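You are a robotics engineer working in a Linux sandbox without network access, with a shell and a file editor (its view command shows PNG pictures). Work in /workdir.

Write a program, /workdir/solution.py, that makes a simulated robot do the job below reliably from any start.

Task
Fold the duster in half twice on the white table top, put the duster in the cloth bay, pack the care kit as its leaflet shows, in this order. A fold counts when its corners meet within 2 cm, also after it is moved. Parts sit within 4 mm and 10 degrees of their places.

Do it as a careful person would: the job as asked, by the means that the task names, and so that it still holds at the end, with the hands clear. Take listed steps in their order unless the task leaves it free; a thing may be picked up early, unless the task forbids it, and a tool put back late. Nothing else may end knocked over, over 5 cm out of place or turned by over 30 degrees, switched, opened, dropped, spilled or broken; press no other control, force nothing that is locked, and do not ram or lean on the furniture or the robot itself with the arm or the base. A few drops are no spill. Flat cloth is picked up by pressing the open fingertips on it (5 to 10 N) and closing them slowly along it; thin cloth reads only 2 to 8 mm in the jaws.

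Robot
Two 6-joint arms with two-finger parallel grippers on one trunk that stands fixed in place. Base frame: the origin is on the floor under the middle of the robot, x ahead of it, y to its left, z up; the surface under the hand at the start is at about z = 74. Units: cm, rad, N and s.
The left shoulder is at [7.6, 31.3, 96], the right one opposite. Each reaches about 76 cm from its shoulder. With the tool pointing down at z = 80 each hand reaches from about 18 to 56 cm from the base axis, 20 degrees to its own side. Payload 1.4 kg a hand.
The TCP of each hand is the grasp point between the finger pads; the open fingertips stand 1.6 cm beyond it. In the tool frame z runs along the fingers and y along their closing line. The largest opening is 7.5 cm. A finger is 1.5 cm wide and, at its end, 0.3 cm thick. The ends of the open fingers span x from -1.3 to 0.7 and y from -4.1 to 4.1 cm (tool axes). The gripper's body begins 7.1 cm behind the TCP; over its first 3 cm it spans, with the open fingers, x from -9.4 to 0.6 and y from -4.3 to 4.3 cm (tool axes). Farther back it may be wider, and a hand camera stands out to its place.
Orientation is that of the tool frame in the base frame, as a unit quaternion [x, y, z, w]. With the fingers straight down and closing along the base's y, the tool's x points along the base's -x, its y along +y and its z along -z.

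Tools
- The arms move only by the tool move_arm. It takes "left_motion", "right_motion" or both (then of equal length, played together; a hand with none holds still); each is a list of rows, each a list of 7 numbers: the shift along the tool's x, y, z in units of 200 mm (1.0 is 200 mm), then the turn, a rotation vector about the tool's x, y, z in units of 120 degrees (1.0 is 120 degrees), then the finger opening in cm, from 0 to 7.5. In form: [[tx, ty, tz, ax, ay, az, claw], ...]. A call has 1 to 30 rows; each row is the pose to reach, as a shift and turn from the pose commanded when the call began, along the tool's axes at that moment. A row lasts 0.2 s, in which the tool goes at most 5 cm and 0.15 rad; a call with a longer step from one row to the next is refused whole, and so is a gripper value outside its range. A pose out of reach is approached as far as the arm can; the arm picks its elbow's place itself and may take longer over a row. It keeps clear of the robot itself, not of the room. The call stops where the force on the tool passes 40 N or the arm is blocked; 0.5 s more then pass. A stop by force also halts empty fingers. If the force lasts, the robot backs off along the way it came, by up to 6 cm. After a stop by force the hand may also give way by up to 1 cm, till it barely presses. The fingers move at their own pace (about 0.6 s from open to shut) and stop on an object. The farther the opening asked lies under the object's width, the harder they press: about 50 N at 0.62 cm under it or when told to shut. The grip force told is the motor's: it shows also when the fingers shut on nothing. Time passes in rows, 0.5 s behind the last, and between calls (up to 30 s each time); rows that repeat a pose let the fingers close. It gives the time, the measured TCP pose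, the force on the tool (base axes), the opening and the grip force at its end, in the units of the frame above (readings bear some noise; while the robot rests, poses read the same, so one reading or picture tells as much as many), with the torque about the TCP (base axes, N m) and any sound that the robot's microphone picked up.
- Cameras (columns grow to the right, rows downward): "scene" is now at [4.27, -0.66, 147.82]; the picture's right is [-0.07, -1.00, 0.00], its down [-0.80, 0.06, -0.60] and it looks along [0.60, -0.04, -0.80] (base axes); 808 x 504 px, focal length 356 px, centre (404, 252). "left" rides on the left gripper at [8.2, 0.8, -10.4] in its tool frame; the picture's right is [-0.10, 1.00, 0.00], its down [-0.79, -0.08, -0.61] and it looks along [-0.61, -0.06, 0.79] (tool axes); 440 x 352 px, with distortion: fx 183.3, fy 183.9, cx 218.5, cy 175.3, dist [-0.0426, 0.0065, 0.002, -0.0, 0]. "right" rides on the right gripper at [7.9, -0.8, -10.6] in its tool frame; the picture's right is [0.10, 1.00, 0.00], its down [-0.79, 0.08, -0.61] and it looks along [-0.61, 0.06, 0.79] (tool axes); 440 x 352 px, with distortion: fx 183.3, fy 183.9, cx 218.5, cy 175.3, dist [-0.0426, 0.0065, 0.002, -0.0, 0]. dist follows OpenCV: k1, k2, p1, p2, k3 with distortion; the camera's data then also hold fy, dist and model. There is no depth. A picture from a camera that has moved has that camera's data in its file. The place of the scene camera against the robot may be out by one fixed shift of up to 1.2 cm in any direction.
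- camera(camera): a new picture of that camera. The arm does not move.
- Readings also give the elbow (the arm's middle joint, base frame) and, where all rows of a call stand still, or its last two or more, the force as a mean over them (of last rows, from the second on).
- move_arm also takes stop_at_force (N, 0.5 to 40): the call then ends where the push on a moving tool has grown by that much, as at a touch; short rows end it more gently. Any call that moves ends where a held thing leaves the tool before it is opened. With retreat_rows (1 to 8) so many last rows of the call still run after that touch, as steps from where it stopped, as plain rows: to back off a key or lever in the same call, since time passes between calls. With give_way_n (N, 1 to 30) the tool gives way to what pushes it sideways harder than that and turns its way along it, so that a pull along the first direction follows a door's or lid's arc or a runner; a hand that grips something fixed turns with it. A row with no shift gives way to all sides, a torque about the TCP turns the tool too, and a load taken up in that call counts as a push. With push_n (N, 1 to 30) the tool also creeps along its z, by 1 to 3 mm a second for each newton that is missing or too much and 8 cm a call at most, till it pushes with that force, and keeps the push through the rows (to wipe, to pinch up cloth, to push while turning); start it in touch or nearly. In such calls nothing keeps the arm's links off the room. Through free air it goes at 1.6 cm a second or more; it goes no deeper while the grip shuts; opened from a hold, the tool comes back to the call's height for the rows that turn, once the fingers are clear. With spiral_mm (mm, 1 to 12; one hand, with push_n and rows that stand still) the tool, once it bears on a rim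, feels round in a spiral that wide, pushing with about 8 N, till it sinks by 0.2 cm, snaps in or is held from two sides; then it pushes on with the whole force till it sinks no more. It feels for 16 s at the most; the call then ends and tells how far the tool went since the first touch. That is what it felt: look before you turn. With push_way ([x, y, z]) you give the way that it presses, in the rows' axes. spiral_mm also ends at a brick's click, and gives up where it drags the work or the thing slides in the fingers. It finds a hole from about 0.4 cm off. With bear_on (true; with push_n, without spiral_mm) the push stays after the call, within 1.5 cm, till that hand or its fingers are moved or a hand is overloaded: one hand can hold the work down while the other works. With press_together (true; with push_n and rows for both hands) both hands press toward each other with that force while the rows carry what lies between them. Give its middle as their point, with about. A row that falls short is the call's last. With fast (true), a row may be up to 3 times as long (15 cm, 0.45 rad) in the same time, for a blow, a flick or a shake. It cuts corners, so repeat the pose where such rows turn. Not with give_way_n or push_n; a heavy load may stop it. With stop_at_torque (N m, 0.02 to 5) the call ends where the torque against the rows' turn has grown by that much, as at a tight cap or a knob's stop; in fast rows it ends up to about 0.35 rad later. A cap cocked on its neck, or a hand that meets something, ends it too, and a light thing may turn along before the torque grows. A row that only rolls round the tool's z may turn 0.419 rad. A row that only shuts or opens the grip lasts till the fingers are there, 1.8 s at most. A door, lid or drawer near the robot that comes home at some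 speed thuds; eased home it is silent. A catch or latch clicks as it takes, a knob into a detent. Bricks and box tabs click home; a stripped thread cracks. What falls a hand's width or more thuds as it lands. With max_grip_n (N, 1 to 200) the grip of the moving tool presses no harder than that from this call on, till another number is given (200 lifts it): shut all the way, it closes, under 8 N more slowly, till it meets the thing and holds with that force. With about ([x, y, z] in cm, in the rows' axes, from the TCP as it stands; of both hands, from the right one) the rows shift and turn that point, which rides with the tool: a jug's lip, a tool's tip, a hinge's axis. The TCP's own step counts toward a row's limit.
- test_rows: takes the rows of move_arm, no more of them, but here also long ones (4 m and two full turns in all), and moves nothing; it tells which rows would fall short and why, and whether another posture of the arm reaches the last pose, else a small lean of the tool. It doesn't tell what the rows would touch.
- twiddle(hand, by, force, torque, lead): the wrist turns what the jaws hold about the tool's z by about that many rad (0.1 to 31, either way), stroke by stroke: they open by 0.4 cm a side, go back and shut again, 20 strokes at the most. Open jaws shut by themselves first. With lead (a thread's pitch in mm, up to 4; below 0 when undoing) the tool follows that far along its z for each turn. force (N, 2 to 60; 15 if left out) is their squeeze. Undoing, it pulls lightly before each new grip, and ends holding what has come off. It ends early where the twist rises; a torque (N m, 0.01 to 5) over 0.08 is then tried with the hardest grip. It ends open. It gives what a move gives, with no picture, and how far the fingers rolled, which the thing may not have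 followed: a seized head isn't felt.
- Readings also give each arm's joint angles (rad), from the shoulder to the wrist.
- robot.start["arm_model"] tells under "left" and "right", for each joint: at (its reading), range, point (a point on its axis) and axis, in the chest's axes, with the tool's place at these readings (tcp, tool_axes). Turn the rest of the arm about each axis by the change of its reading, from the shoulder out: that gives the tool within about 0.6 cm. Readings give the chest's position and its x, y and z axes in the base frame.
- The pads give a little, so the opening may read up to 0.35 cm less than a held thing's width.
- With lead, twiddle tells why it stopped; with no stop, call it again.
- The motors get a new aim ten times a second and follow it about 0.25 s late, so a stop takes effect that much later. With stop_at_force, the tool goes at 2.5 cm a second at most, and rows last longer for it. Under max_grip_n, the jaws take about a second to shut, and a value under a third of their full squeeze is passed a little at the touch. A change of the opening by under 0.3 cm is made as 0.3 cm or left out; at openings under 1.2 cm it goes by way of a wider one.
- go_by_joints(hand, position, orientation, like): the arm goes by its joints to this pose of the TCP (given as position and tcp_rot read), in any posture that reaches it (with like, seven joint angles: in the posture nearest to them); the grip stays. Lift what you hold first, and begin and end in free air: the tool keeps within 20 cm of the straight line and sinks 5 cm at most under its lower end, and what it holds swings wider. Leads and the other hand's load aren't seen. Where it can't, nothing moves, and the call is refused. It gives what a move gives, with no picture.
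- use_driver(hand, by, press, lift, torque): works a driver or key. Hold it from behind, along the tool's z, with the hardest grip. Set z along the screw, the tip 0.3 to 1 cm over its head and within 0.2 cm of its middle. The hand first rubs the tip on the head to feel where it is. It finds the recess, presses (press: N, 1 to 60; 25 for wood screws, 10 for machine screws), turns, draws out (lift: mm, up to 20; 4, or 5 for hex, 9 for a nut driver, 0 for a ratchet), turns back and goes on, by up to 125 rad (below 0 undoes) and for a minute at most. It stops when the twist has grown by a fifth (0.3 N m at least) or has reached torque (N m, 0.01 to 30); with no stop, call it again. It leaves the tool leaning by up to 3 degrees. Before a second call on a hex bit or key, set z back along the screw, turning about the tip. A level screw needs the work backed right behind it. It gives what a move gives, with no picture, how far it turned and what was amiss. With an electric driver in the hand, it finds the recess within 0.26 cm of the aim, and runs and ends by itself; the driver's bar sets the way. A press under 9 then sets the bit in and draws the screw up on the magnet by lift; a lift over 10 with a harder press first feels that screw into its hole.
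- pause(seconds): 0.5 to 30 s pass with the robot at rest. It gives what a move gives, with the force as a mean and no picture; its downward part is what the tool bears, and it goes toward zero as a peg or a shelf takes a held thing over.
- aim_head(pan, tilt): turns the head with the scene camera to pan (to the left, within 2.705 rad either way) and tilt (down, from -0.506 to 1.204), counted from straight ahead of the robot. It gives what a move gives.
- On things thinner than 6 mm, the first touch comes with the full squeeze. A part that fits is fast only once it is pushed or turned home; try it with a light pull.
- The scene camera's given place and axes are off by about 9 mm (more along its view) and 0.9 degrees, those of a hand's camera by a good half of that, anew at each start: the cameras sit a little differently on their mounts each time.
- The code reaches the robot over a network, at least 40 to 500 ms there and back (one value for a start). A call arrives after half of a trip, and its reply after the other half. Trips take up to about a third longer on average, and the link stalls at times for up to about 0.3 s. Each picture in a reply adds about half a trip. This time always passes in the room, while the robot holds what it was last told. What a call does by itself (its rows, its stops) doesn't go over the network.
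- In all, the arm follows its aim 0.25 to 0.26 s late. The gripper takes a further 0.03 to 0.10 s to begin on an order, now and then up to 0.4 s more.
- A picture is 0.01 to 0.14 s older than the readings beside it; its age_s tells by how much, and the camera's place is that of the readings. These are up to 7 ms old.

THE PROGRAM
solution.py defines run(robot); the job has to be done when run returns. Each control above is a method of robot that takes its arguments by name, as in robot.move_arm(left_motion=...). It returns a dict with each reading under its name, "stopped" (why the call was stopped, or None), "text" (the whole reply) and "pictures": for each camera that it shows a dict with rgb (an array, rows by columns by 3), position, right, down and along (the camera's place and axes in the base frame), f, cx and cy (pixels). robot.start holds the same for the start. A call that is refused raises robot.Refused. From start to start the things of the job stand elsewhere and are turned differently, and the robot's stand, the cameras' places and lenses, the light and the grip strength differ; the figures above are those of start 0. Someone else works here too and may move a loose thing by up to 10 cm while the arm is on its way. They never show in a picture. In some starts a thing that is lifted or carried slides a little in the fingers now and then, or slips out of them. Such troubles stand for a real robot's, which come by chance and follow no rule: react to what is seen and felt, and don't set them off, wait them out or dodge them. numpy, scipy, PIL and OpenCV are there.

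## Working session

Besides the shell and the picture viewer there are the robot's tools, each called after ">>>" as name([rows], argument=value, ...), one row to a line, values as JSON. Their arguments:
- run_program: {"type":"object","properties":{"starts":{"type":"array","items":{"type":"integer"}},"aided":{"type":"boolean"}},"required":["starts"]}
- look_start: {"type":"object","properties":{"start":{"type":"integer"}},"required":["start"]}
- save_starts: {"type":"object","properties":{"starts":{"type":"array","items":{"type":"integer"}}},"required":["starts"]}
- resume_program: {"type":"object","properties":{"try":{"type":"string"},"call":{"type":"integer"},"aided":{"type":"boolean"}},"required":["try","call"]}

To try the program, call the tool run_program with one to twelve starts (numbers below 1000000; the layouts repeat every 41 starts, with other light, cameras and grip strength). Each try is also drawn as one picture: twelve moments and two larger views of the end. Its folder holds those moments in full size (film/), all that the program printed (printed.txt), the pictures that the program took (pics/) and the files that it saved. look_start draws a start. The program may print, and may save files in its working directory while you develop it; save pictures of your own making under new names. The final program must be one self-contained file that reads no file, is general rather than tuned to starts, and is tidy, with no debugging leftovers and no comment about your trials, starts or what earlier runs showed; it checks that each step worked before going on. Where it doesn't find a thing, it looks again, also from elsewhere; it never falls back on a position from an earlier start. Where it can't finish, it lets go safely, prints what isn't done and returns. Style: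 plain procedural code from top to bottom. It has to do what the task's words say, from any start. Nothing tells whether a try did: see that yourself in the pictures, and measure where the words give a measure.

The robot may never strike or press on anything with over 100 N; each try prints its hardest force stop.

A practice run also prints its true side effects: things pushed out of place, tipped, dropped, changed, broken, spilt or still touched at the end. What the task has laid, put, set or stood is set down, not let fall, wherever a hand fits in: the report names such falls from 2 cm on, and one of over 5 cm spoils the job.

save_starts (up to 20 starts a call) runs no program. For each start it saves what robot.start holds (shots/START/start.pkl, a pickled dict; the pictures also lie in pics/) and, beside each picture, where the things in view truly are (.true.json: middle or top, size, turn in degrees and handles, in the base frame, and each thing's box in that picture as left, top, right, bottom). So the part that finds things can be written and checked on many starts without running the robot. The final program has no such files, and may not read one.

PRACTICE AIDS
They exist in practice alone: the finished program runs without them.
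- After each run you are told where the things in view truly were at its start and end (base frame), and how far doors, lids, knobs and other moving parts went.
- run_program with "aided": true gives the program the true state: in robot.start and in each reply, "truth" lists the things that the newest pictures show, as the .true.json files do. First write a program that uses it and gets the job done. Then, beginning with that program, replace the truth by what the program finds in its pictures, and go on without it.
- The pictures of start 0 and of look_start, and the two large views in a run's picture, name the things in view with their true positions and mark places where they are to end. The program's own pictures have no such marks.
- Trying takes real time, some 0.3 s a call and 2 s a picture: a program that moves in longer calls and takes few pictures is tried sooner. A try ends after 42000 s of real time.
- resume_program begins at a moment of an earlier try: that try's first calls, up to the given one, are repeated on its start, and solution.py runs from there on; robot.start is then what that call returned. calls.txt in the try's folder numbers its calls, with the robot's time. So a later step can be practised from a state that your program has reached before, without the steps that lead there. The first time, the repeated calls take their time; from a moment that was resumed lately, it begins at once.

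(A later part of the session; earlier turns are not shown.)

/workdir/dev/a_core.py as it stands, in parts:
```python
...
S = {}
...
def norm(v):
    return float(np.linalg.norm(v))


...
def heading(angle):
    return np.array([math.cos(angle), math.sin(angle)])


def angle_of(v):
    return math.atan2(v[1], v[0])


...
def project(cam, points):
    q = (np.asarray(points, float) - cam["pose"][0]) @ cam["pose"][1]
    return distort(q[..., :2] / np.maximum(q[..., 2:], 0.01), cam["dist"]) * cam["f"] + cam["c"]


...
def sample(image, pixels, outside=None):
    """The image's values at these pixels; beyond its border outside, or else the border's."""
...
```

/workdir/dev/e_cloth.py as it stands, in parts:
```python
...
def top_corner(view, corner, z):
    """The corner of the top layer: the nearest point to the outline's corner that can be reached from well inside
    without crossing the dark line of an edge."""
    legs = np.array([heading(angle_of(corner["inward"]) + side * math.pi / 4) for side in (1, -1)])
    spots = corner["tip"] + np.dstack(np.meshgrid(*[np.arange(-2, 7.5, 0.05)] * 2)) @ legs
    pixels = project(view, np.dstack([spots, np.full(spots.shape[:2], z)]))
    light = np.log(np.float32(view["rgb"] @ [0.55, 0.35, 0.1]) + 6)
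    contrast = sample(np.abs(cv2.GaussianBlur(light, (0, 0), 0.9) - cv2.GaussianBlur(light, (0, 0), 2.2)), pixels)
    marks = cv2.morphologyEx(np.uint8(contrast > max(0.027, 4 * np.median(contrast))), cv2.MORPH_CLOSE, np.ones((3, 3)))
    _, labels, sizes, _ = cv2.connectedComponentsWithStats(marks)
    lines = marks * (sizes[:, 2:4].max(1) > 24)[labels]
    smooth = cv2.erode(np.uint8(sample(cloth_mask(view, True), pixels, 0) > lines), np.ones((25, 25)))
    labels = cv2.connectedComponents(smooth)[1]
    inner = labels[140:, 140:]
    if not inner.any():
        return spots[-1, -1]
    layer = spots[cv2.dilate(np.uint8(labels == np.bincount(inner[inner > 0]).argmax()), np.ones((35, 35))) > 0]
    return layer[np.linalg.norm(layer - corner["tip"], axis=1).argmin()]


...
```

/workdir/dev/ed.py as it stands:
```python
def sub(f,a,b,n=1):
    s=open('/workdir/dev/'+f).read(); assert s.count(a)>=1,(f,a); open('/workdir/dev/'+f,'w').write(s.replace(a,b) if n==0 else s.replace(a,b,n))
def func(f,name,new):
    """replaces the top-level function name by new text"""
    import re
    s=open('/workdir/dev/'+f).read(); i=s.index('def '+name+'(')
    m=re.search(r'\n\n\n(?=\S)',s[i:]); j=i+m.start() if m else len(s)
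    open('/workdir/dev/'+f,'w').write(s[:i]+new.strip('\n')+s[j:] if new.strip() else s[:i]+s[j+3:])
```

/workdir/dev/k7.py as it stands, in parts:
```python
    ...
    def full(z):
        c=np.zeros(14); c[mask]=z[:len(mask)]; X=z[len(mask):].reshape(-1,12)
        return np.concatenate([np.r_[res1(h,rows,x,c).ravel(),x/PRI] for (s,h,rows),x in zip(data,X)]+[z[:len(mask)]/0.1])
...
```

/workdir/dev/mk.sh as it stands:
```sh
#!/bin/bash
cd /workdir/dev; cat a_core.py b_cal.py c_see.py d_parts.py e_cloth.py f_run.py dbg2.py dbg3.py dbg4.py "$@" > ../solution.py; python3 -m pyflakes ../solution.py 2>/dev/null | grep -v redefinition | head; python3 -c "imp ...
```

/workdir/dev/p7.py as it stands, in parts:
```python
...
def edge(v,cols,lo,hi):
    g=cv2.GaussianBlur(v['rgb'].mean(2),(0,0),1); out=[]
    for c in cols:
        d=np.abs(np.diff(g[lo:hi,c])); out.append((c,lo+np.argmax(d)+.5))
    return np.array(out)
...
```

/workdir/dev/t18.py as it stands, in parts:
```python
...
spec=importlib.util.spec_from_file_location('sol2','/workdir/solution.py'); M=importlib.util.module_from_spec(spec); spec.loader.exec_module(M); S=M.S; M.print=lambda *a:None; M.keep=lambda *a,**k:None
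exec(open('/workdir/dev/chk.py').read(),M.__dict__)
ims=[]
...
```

View /tmp/m.png

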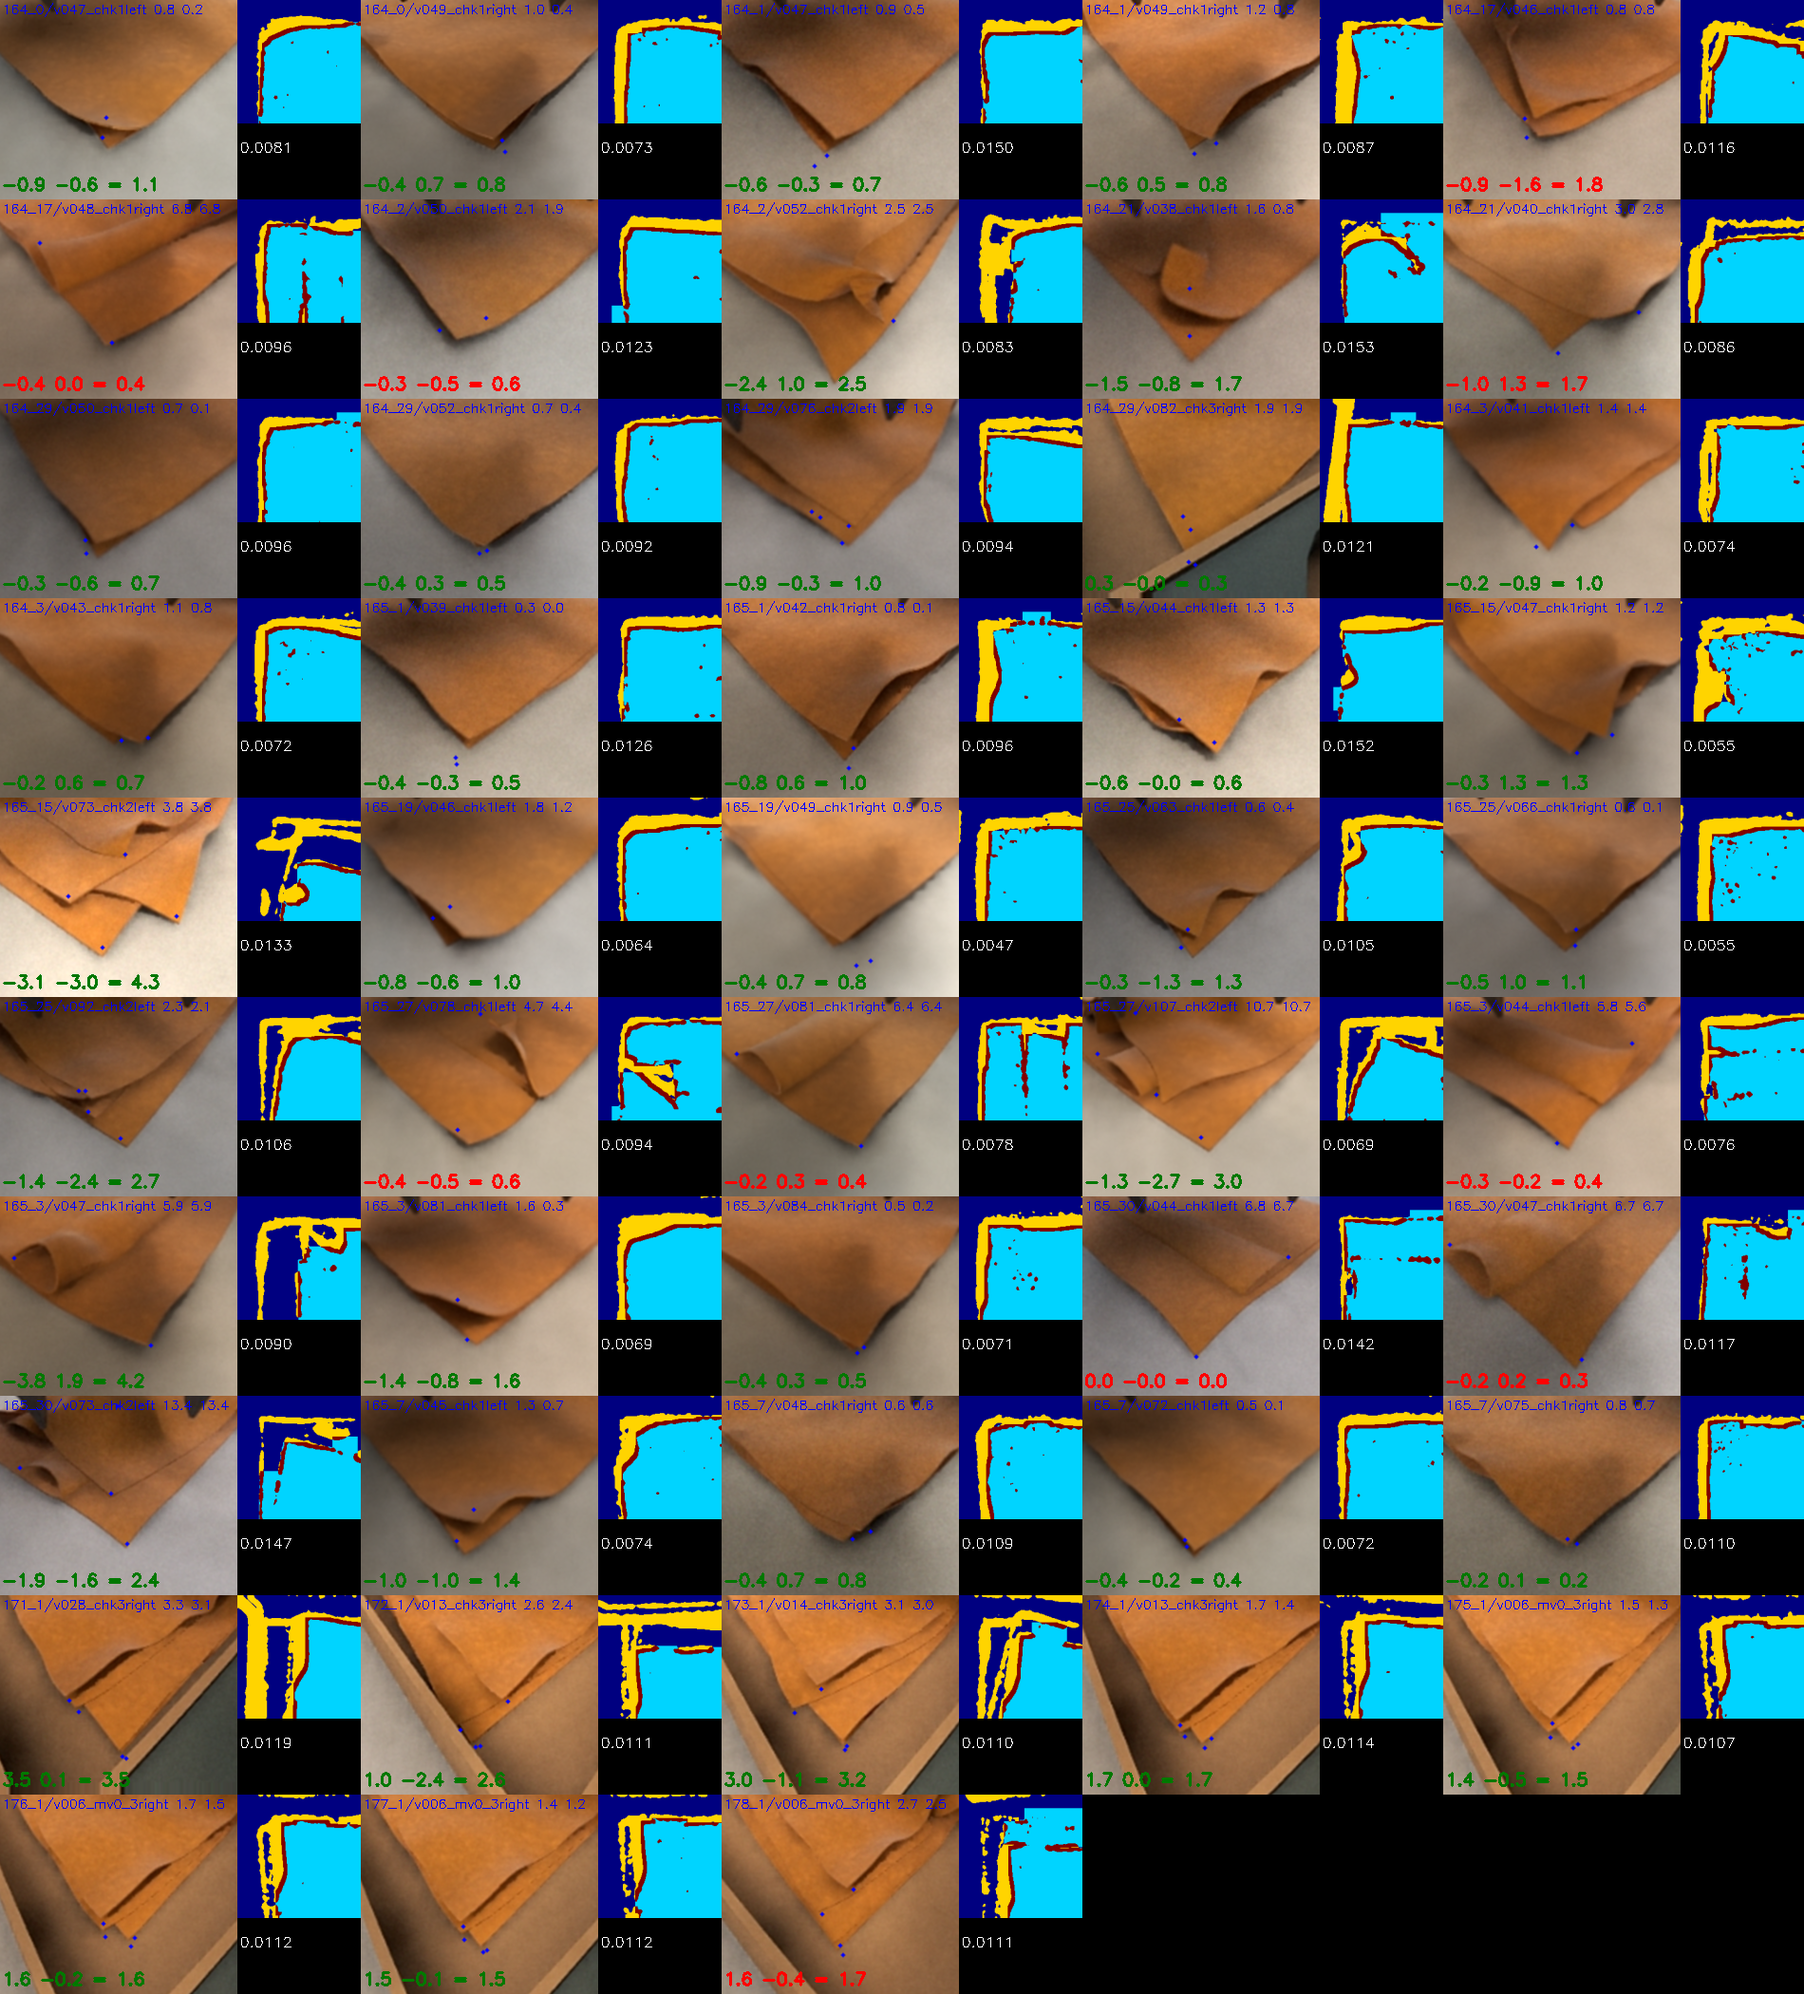

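```bash
cd /workdir/dev; cat > chk.py <<'E'
def edge_marks(light):
    """Where this even picture of a corner shows sharp lines; those along its rows or columns may be faint."""
    detail, marks = cv2.GaussianBlur(light, (0, 0), 1.5) - cv2.GaussianBlur(light, (0, 0), 3.2), 0
    for across, down, least in ((0.1, 0.1, 0.014), (12, 0.1, 0.011), (0.1, 12, 0.011)):
        drawn_out = cv2.GaussianBlur(detail, (0, 0), sigmaX=across, sigmaY=down)
        contrast = cv2.GaussianBlur(np.hypot(drawn_out, 3 * np.hypot(*np.gradient(drawn_out))), (0, 0), 1.5)
        crest = contrast > 0.7 * cv2.dilate(contrast, np.ones((15, 15))) * (across != down)
        marks |= np.uint8(crest & (contrast > max(least, 2.6 * np.median(contrast[100:, 100:]))))
    _, labels, sizes, _ = cv2.connectedComponentsWithStats(marks)
    return marks * (sizes[:, 2:4].max(1) > 24)[labels]


def top_corner(view, corner, z):
    """The corner of the top layer: the nearest point to the outline's corner that can be reached from well inside
    without crossing an edge."""
    legs = np.array([heading(angle_of(corner["inward"]) + side * math.pi / 4) for side in (1, -1)])
    spots = corner["tip"] + np.dstack(np.meshgrid(*[np.arange(-2, 8, 0.05)] * 2)) @ legs
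    light = np.log(np.float32(view["rgb"]) + 10) @ np.float32([0.4, 0.4, 0.2])
    marks = edge_marks(sample(light, project(view, np.dstack([spots, np.full(spots.shape[:2], z)]))))
    smooth = cv2.erode(1 - marks, np.ones((31, 31)), borderValue=0)
    smooth[:45] = smooth[:, :45] = 0
    labels = cv2.connectedComponents(smooth)[1]
    inner = labels[140:, 140:]
    if not inner.any():
        S['dbg']=[cv2.applyColorMap(marks*255,cv2.COLORMAP_JET)]
        return spots[-1, -1]
    top = cv2.dilate(np.uint8(labels == np.bincount(inner[inner > 0]).argmax()), np.ones((43, 43)))
    S['dbg']=[cv2.applyColorMap(marks*170+top*85,cv2.COLORMAP_JET)]; S['med']=0
    return spots[top > 0][np.linalg.norm(spots[top > 0] - corner["tip"], axis=1).argmin()]
E
python3 t18.py '*/v*chk*.pkl' '*/v*mv0*.pkl'; for d in ../runs/16[45]_start*; do echo == $d; grep -E " EDGE| edge |FAR|FOLDED|top [0-9]+ edge" $d/log.txt | sed -E 's/\(\[\[.*\]\], /(/' | cut -c1-150 | grep -B3 -A1 FAR | grep -v EDGE; done
```

```text
== ../runs/164_start0
 513.0 top 34 edge (0.99, 76.0) area 851 [29.4, 29.7, 29.0, 27.5, 41.5, 40.2]
 539.1    edge 29.78 span 27.34 True 0.2 0.2
 552.3 FAR [ 0.3 29.6] 29.60152023123137 (0.55, 82.2)
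 586.6 FOLDED (-0.2 0.1 0.8) (0.1 -0.4 0.9)
== ../runs/164_start1
 547.0 top 34 edge (0.98, 76.0) area 829 [27.8, 28.5, 29.1, 29.0, 40.7, 40.2]
 582.1    edge 28.74 span 26.11 True 0.2 0.2
 595.2 FAR [ 0.2 29.3] 29.300682585905747 (0.5, 82.2)
 630.4 FOLDED (-0.2 0.5 0.7) (0.7 0.3 0.9)
== ../runs/164_start10
 782.1 top 33 edge (0.85, 75.7) area 722 [24.5, 28.5, 23.2, 26.4, 36.7, 35.9]
 822.3    edge 29.51 span 26.10 True 0.16 0.16
 836.5 FAR False 0.0 (0.45, 82.2)
== ../runs/164_start17
 586.7 top 33 edge (0.96, 75.4) area 815 [29.2, 28.5, 28.3, 27.9, 40.2, 40.4]
 613.5    edge 29.54 span 26.34 True 0.2 0.2
 625.8 FAR [-0.1 29.2] 29.20017123237465 (0.52, 82.1)
 657.4 FOLDED (-0.3 -0.7 0.1) (6.8 -0.7 0.1)
== ../runs/164_start18
== ../runs/164_start2
 476.9 top 37 edge (0.87, 75.8) area 738 [23.8, 29.6, 22.6, 27.8, 37.8, 36.0]
 497.4    edge 29.44 span 27.00 True 0.2 0.22
 509.1 FAR [ 0.  29.1] 29.1 (0.53, 82.2)
 538.2 FOLDED (1.9 0.1 0.9) (0.0 2.5 0.1)
== ../runs/164_start21
 510.7 top 25 edge (0.97, 75.2) area 831 [28.8, 29.0, 29.3, 28.8, 40.4, 41.6]
 548.8    edge 29.34 span 25.76 True 0.21 0.19
 562.4 FAR [-1.5 29.6] 29.637982387470306 (0.53, 82.0)
 602.0 FOLDED (-0.6 -0.6 1.3) (1.4 2.4 1.2)
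== ../runs/164_start29
 534.7 top 37 edge (0.87, 75.3) area 749 [26.4, 25.8, 29.4, 22.2, 36.9, 36.6]
 559.2    edge 29.23 span 26.71 True 0.2 0.21
 571.6 FAR [-0.8 29. ] 29.011032384249962 (0.5, 82.2)
 601.3 FOLDED (0.0 0.1 0.7) (0.4 -0.1 0.6)
== ../runs/164_start3
 417.3 top 28 edge (0.86, 76.5) area 739 [27.4, 27.6, 28.6, 22.2, 36.4, 38.3]
 446.9    edge 28.53 span 26.06 True 0.18 0.22
 459.7 FAR [ 0. 30.] 30.0 (0.51, 82.1)
 490.6 FOLDED (1.4 -0.2 0.0) (0.8 0.1 0.7)
== ../runs/164_start5
== ../runs/164_start6
== ../runs/164_start7
== ../runs/165_start1
 377.9 top 25 edge (0.87, 77.3) area 741 [22.2, 29.1, 26.4, 26.0, 36.3, 36.9]
 409.2    edge 28.49 span 26.20 True 0.2 0.2
 422.1 FAR [ 0.1 28.7] 28.700174215499114 (0.51, 82.1)
 457.6 FOLDED (0.0 0.0 0.3) (0.0 0.1 0.8) True
== ../runs/165_start12
== ../runs/165_start15
 402.5 top 30 edge (0.96, 75.6) area 829 [27.2, 28.1, 28.1, 27.6, 39.7, 38.9]
 427.0    edge 28.47 span 25.99 True 0.18 0.2
 438.9 FAR [ 0.  29.3] 29.3 (0.56, 82.2)
 468.9 FOLDED (0.3 -1.3 0.2) (0.5 1.1 0.3) True
== ../runs/165_start19
 404.2 top 32 edge (0.87, 76.7) area 742 [23.7, 29.3, 26.0, 27.1, 38.1, 37.0]
 432.3    edge 29.53 span 26.93 True 0.19 0.21
 444.2 FAR [ 0.3 29.7] 29.701515112869245 (0.51, 82.3)
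 473.1 FOLDED (-0.1 1.2 1.3) (0.5 0.0 0.7) True
--
 985.5 top 93 edge (0.87, 76.8) area 736 [26.8, 21.9, 28.9, 28.1, 38.7, 35.7]
1005.0    edge 29.31 span 26.54 True 0.17 0.19
1016.8 FAR [ 0.8 29.1] 29.110994486619656 (0.5, 83.1)
== ../runs/165_start22
== ../runs/165_start25
 856.9 top 49 edge (0.89, 75.7) area 739 [29.3, 22.1, 28.9, 24.8, 39.1, 35.5]
 886.4    edge 29.09 span 26.49 True 0.2 0.18
 899.6 FAR [ 0.7 30.3] 30.308084729985826 (0.52, 82.3)
 934.5 FOLDED (-0.4 -0.1 0.4) (-0.1 0.1 0.6) True
== ../runs/165_start27
 686.1 top 64 edge (0.87, 75.9) area 748 [27.3, 22.0, 28.7, 28.3, 39.5, 35.3]
 708.9    edge 29.32 span 26.24 True 0.17 0.2
 720.6 FAR [-0.8 29.5] 29.510845463998486 (0.5, 82.0)
 748.9 FOLDED (-3.5 -2.7 1.6) (-6.4 -0.5 0.1) True
== ../runs/165_start3
 398.9 top 30 edge (0.98, 75.2) area 835 [28.4, 28.6, 28.8, 29.3, 41.1, 40.3]
 423.1    edge 29.32 span 26.54 True 0.22 0.18
 435.8 FAR [-1.1 29.1] 29.1207829565072 (0.51, 81.9)
 467.2 FOLDED (-5.6 -0.6 1.2) (-5.9 -0.5 0.0) False
--
 679.9 top 67 edge (0.88, 74.8) area 738 [29.0, 22.3, 28.9, 22.4, 36.4, 36.8]
 710.6    edge 29.50 span 26.95 True 0.22 0.22
 723.1 FAR [-0.2 29.5] 29.5006779583114 (0.51, 82.2)
 754.2 FOLDED (0.0 -0.3 1.6) (0.2 -0.1 0.5) True
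== ../runs/165_start30
 438.2 top 30 edge (0.86, 75.6) area 724 [29.5, 22.5, 29.4, 23.2, 37.1, 37.4]
 465.4    edge 29.10 span 26.22 True 0.22 0.22
 477.8 FAR [-0.4 29.2] 29.20273959751037 (0.51, 82.2)
 510.4 FOLDED (-6.7 -0.8 0.2) (-6.7 -0.5 0.5) True
== ../runs/165_start5
 496.7 top 42 edge (0.85, 76.2) area 720 [21.9, 29.2, 25.2, 27.4, 36.5, 37.0]
 529.6    edge 29.33 span 26.46 True 0.2 0.15
 542.1 FAR False 0.0 (0.51, 82.5)
 790.7 top 63 edge (0.79, 77.4) area 678 [28.0, 27.2, 20.8, 24.8, 39.7, 30.4]
== ../runs/165_start7
 424.4 top 31 edge (0.87, 74.9) area 740 [22.8, 29.6, 22.1, 29.3, 36.5, 37.6]
 445.8    edge 29.67 span 27.35 True 0.2 0.2
 458.1 FAR [ 0.3 29.7] 29.701515112869245 (0.51, 82.1)
 487.7 FOLDED (-0.6 0.3 1.1) (0.3 0.5 0.2) False
 575.6 top 58 edge (0.91, 77.3) area 774 [27.8, 29.6, 25.5, 27.5, 39.8, 38.2]
 603.6    edge 29.71 span 26.81 True 0.2 0.2
 615.6 FAR [ 0.6 29.2] 29.206163733020468 (0.5, 82.2)
 644.9 FOLDED (0.1 0.1 0.5) (0.6 -0.3 0.5) True
== ../runs/165_start9
```

View /tmp/m.png

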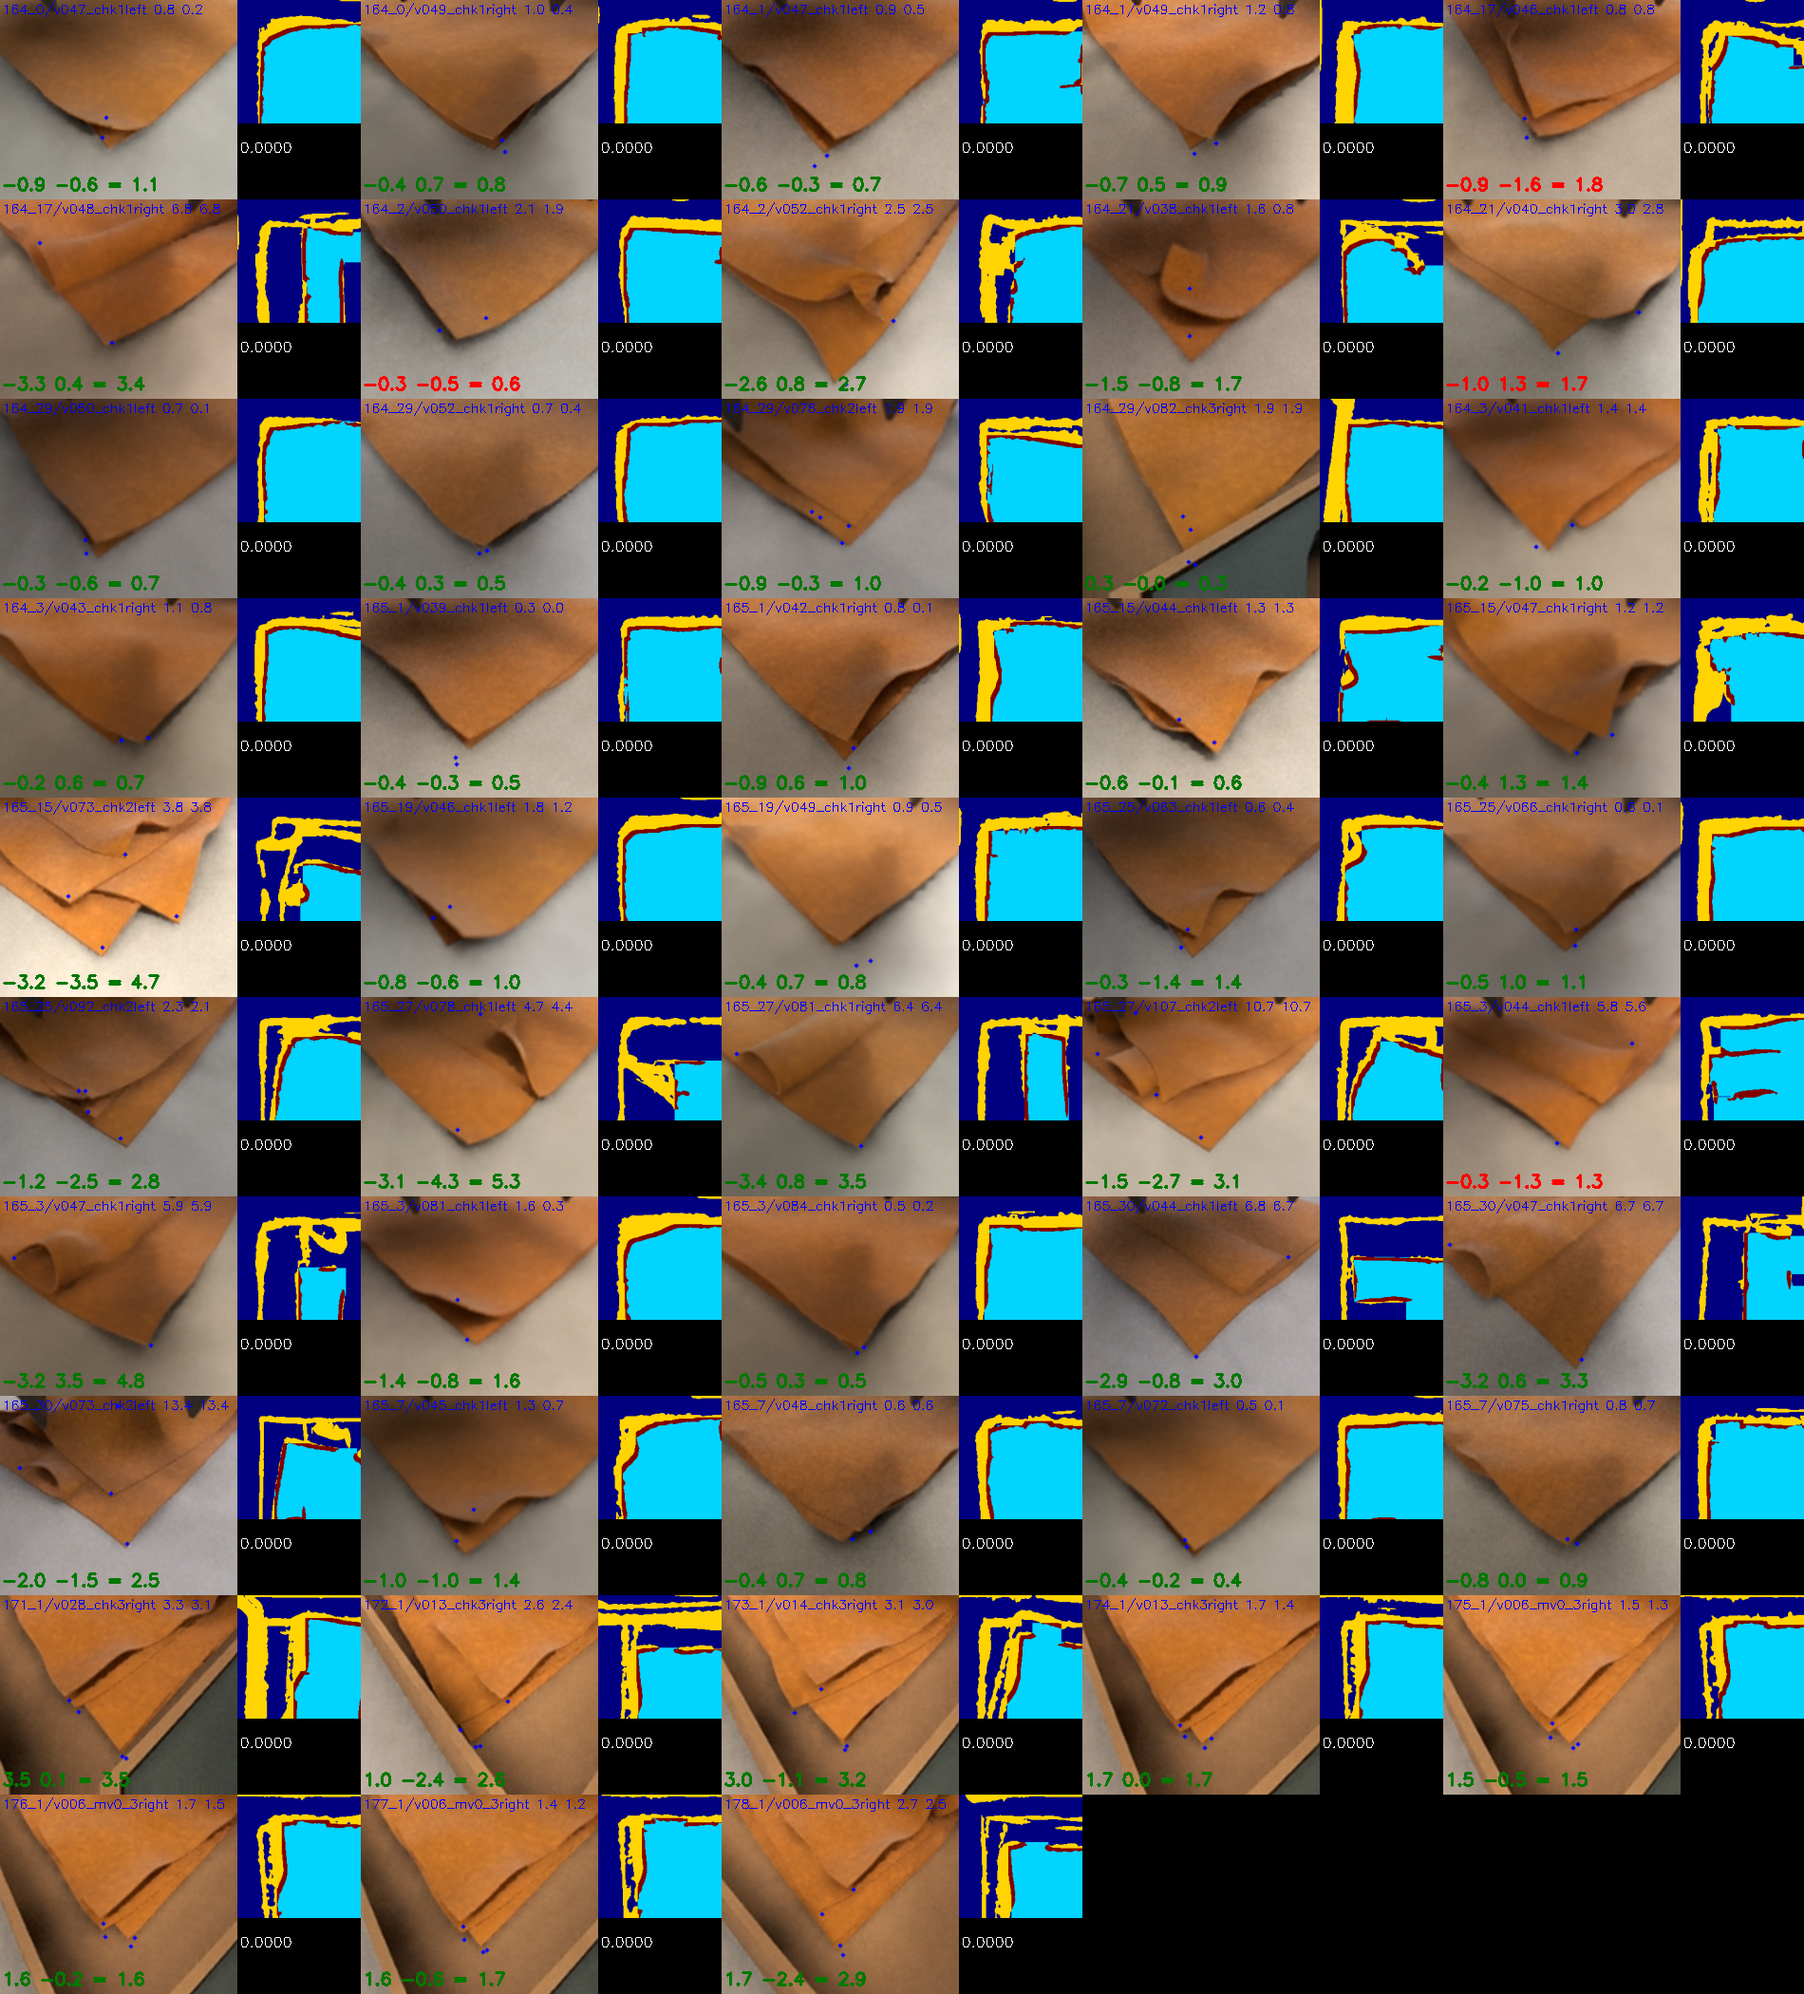

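```bash
cd /workdir/dev; cat > /tmp/e.py <<'E'
from ed import *
import re
s=open('/workdir/dev/chk.py').read()
s=re.sub(r" *S\['dbg'\].*\n","",s)
func('e_cloth.py','top_corner',s)
E
PYTHONPATH=. python3 /tmp/e.py; for d in ../runs/16[45]_start*; do echo == $d; grep -E "DOWN|LAID|FOLDED" $d/log.txt | cut -c1-150; done | grep -B1 -A3 "DOWN left" | grep -v "^--"; cat sel.py; ls ../runs/165_start3/ | grep -E "^s0(3|4)"
```

```text
== ../runs/164_start0
 558.5 DOWN left tip-far [-2.24 -1.08] [[-0.3, 0.9, -0.2], [2.7, 0.2, -0.3]]
 558.5 DOWN right tip-far [-2.35  1.  ] [[3.6, -0.6, -1.3], [0.3, -1.1, -0.1]]
 562.8 LAID (-0.5 -0.0 1.2) (0.1 -0.4 1.0)
 586.6 FOLDED (-0.2 0.1 0.8) (0.1 -0.4 0.9)
== ../runs/164_start1
 601.7 DOWN left tip-far [-1.87 -1.27] [[0.1, 1.6, -0.6], [2.6, 1.0, 0.0]]
 601.7 DOWN right tip-far [-2.3   1.34] [[2.6, -1.5, -1.6], [0.0, -1.0, -0.2]]
 606.2 LAID (-0.3 0.4 0.7) (0.4 0.4 1.5)
 630.4 FOLDED (-0.2 0.5 0.7) (0.7 0.3 0.9)
== ../runs/164_start17
 631.2 DOWN left tip-far [-2.18 -1.1 ] [[0.8, 0.8, 0.7], [3.2, 0.8, -0.4]]
 631.2 DOWN right tip-far [-2.    1.27] [[-0.0, -1.1, -0.2], [3.0, -1.3, -0.6]]
 635.2 LAID (-0.6 -0.7 1.3) (6.6 -0.2 0.1)
 657.4 FOLDED (-0.3 -0.7 0.1) (6.8 -0.7 0.1)
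== ../runs/164_start2
 513.6 DOWN left tip-far [-2.56 -0.7 ] [[0.1, 0.9, -0.4], [1.4, -1.0, 0.2]]
 513.6 DOWN right tip-far [-1.75  0.59] [[2.1, -1.3, -0.6], [0.7, -1.0, 0.8]]
 517.1 LAID (1.1 0.2 1.6) (-0.6 1.8 0.9)
 538.2 FOLDED (1.9 0.1 0.9) (0.0 2.5 0.1)
== ../runs/164_start21
 570.3 DOWN left tip-far [-2.55 -1.85] [[-0.4, 0.1, 0.1], [3.2, 1.4, -0.8]]
 570.3 DOWN right tip-far [-1.9   1.78] [[2.2, -2.1, -0.7], [0.2, -0.8, -0.4]]
 575.8 LAID (-1.9 -1.6 2.0) (1.4 2.2 1.3)
 602.0 FOLDED (-0.6 -0.6 1.3) (1.4 2.4 1.2)
== ../runs/164_start29
 576.6 DOWN left tip-far [-2.33 -0.89] [[3.5, 1.0, -0.7], [0.1, 1.0, -0.1]]
 576.6 DOWN right tip-far [-2.09  0.88] [[2.9, -0.5, -1.7], [0.2, -1.3, -0.5]]
 580.2 LAID (-0.2 0.0 1.1) (0.3 -0.1 0.8)
 601.3 FOLDED (0.0 0.1 0.7) (0.4 -0.1 0.6)
 694.6 DOWN left tip-far [-3.41 -0.59] [[2.3, 0.2, 3.0], [3.9, -0.2, -1.3], [4.0, -0.6, -0.9], [2.3, 0.1, 2.8]]
 694.6 DOWN right tip-far [-3.48  3.22] []
== ../runs/164_start3
 465.0 DOWN left tip-far [-2.2 -2. ] [[2.6, 1.3, -1.3], [0.2, 0.8, 0.3]]
 465.0 DOWN right tip-far [-2.09  1.8 ] [[2.8, -1.4, -0.7], [0.1, -1.3, -0.0]]
 468.8 LAID (0.9 -0.3 0.2) (0.9 0.1 0.7)
 490.6 FOLDED (1.4 -0.2 0.0) (0.8 0.1 0.7)
 587.2 DOWN left tip-far [-3.49 -0.69] [[4.8, -3.2, -1.6], [1.3, -0.7, 2.0], [5.3, -0.8, -1.5]]
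 587.2 DOWN right tip-far [-2.96  3.67] []
== ../runs/164_start5
== ../runs/164_start6
== ../runs/165_start1
 428.7 DOWN left tip-far [-2.37 -0.71] [[0.3, 1.4, -0.8], [3.6, 0.9, -1.6]]
 428.7 DOWN right tip-far [-1.99  0.82] [[3.5, -1.4, -1.1], [-0.0, -1.4, -0.4]]
 433.3 LAID (-0.2 -0.0 0.7) (-0.6 0.1 1.7)
 457.6 FOLDED (0.0 0.0 0.3) (0.0 0.1 0.8) True
 566.6 DOWN left tip-far [-3.9  -1.58] [[5.5, 1.0, -1.2], [4.6, 1.2, -0.6], [0.9, 0.7, 0.6]]
 566.6 DOWN right tip-far [-3.12  0.21] []
== ../runs/165_start12
== ../runs/165_start15
 443.8 DOWN left tip-far [-2.03 -1.66] [[0.6, 1.6, 0.4], [2.8, 0.1, -0.4]]
 443.8 DOWN right tip-far [-2.3   1.64] [[2.7, -1.3, -0.2], [1.0, 0.8, 1.3]]
 447.4 LAID (-0.1 1.6 0.3) (-0.1 -1.6 0.0)
 468.9 FOLDED (0.3 -1.3 0.2) (0.5 1.1 0.3) True
 565.6 DOWN left tip-far [-3.93 -1.52] [[5.6, 0.4, -1.5], [3.7, 1.7, -1.8], [2.3, -0.8, 2.6], [0.9, 1.2, 0.2]]
 565.6 DOWN right tip-far [-3.62  0.59] []
== ../runs/165_start19
 448.9 DOWN left tip-far [-2.14 -1.26] [[-0.1, 0.7, 0.5], [2.8, -0.5, -0.9]]
 448.9 DOWN right tip-far [-1.98  1.25] [[2.8, -1.4, -1.8], [-0.3, -1.3, -0.6]]
 452.4 LAID (-0.4 1.1 1.8) (-0.2 0.1 1.8)
 473.1 FOLDED (-0.1 1.2 1.3) (0.5 0.0 0.7) True
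== ../runs/165_start25
 906.4 DOWN left tip-far [-1.85 -1.97] [[3.0, 1.2, -1.3], [-0.1, 1.0, -0.1]]
 906.4 DOWN right tip-far [-2.41  1.8 ] [[3.7, -1.4, -1.2], [-0.1, -1.0, -0.1]]
 910.7 LAID (-1.1 -0.3 1.2) (-0.4 -0.0 1.0)
 934.5 FOLDED (-0.4 -0.1 0.4) (-0.1 0.1 0.6) True
1044.1 DOWN left tip-far [-3.55 -1.6 ] [[2.1, -1.3, 2.9], [3.5, 1.3, -1.4], [3.6, -0.2, -0.7], [2.0, -0.9, 2.6]]
1044.1 DOWN right tip-far [-3.53  1.55] []
== ../runs/165_start27
 725.1 DOWN left tip-far [-2.28 -1.63] [[3.2, 0.8, -0.7], [0.5, -2.0, 1.1]]
 725.1 DOWN right tip-far [-2.08  1.67] [[3.4, -1.1, -0.7], [0.2, -1.3, 0.0]]
 728.5 LAID (-4.0 -2.4 1.8) (-5.0 -0.3 0.1)
 748.9 FOLDED (-3.5 -2.7 1.6) (-6.4 -0.5 0.1) True
 836.4 DOWN left tip-far [-3.81 -1.6 ] [[1.8, -1.4, 2.4], [4.2, 0.7, -1.6], [4.5, -5.7, -1.0]]
 836.4 DOWN right tip-far [-4.16  1.56] [[-0.2, 3.6, -1.5]]
== ../runs/165_start3
 441.4 DOWN left tip-far [-1.9  -1.38] [[-0.1, 1.0, -0.2], [2.2, 0.7, -1.5]]
 441.4 DOWN right tip-far [-2.6   1.39] [[4.0, -1.5, -0.6], [0.2, -1.3, -0.0]]
 445.4 LAID (-5.2 -0.2 1.2) (-5.8 -0.2 0.1)
 467.2 FOLDED (-5.6 -0.6 1.2) (-5.9 -0.5 0.0) False
 728.5 DOWN left tip-far [-2.21 -1.24] [[-0.1, 0.7, -0.2], [3.1, 0.8, -1.4]]
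 728.5 DOWN right tip-far [-1.89  1.12] [[0.1, -1.4, -0.1], [3.3, -1.0, -0.8]]
 732.3 LAID (-0.4 -0.4 2.0) (0.2 -0.0 0.8)
 754.2 FOLDED (0.0 -0.3 1.6) (0.2 -0.1 0.5) True
 853.0 DOWN left tip-far [-4.65 -1.62] [[6.1, 0.8, -1.1], [1.6, 0.2, 2.4], [0.6, 2.0, 1.3], [6.4, 0.4, -1.4]]
 853.0 DOWN right tip-far [-2.88  0.79] []
== ../runs/165_start30
 483.5 DOWN left tip-far [-2.14 -1.47] [[0.1, 1.3, 0.0], [3.4, 1.7, -1.4]]
 483.5 DOWN right tip-far [-2.34  1.55] [[0.1, -1.1, 0.2], [3.4, -1.1, -1.2]]
 487.7 LAID (-5.9 -0.7 0.2) (-5.1 0.4 1.2)
 510.4 FOLDED (-6.7 -0.8 0.2) (-6.7 -0.5 0.5) True
 610.7 DOWN left tip-far [-3.38 -1.57] [[4.0, 0.7, -1.4], [0.6, 0.9, 0.8]]
 610.7 DOWN right tip-far [-3.9   2.64] []
== ../runs/165_start5
== ../runs/165_start7
 462.7 DOWN left tip-far [-2.02 -1.37] [[3.1, 0.4, -0.2], [0.1, 0.5, 0.1]]
 462.7 DOWN right tip-far [-1.97  1.18] [[0.2, -1.1, -0.2], [3.4, -1.4, -0.5]]
 466.4 LAID (-2.0 -0.5 2.4) (0.1 0.6 0.7)
 487.7 FOLDED (-0.6 0.3 1.1) (0.3 0.5 0.2) False
 620.4 DOWN left tip-far [-2.19 -1.12] [[0.0, 1.1, -0.1], [3.2, 0.8, -1.2]]
 620.4 DOWN right tip-far [-1.89  1.28] [[2.9, -1.0, -1.4], [0.2, -1.0, -0.1]]
 623.9 LAID (0.1 0.1 0.7) (0.3 -0.3 1.3)
 644.9 FOLDED (0.1 0.1 0.5) (0.6 -0.3 0.5) True
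"""sel.py regex size run_dir...: montage of the debug pictures whose names match; one row per run."""
import sys,glob,cv2,numpy as np,os,re
rx,H=re.compile(sys.argv[1]),int(sys.argv[2]); rows=[]
for a in sys.argv[3:]:
    d,*r=a.split(':'); lo,hi=map(int,r) if r else (0,999)
    for dd in sorted(glob.glob('/workdir/runs/'+d)):
        cur=[]
        for f in sorted(glob.glob(dd+'/s[0-9]*.png')):
            b=os.path.basename(f)
            if not (lo<=int(b[1:4])<=hi and rx.search(b)): continue
            im=cv2.imread(f)
            if im.shape[:2]==(352,440) and not os.environ.get('FULL'): im=im[70:330,80:360]
            im=cv2.resize(im,(im.shape[1]*H//im.shape[0],H),interpolation=cv2.INTER_AREA)
            cv2.putText(im,('' if cur else dd.split('start')[-1]+': ')+b[1:-4].lstrip('0'),(2,12),0,0.42,(0,0,255),1)
            if cur and sum(c.shape[1] for c in cur)+im.shape[1]>int(os.environ.get('W',2000)): rows.append(np.hstack(cur)); cur=[]
            cur.append(im)
        if cur: rows.append(np.hstack(cur))
W=max(r.shape[1] for r in rows)
cv2.imwrite('/tmp/m.png',np.vstack([np.pad(r,((0,0),(0,W-r.shape[1]),(0,0))) for r in rows]))
s030_Tedge.png
s031_left_corner.png
s032_right_corner.png
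s033_left_corner.png
s034_right_corner.png
s035_left_corner.png
s036_right_corner.png
s037_down.png
s038_down.png
s039_laidleft.png
s040_laidright.png
s041_left_corner.png
s042_right_corner.png
s043_left_corner.png
s045_chk1left.png
s046_right_corner.png
s048_chk1right.png
s049_Tloop.png
```

```bash
cd /workdir/dev; W=1900 python3 sel.py 'down|laid' 400 165_start3:30:45 165_start30:30:45 165_start27:64:78 165_start1:25:40 165_start7:31:46
```

```text
(no output)
```

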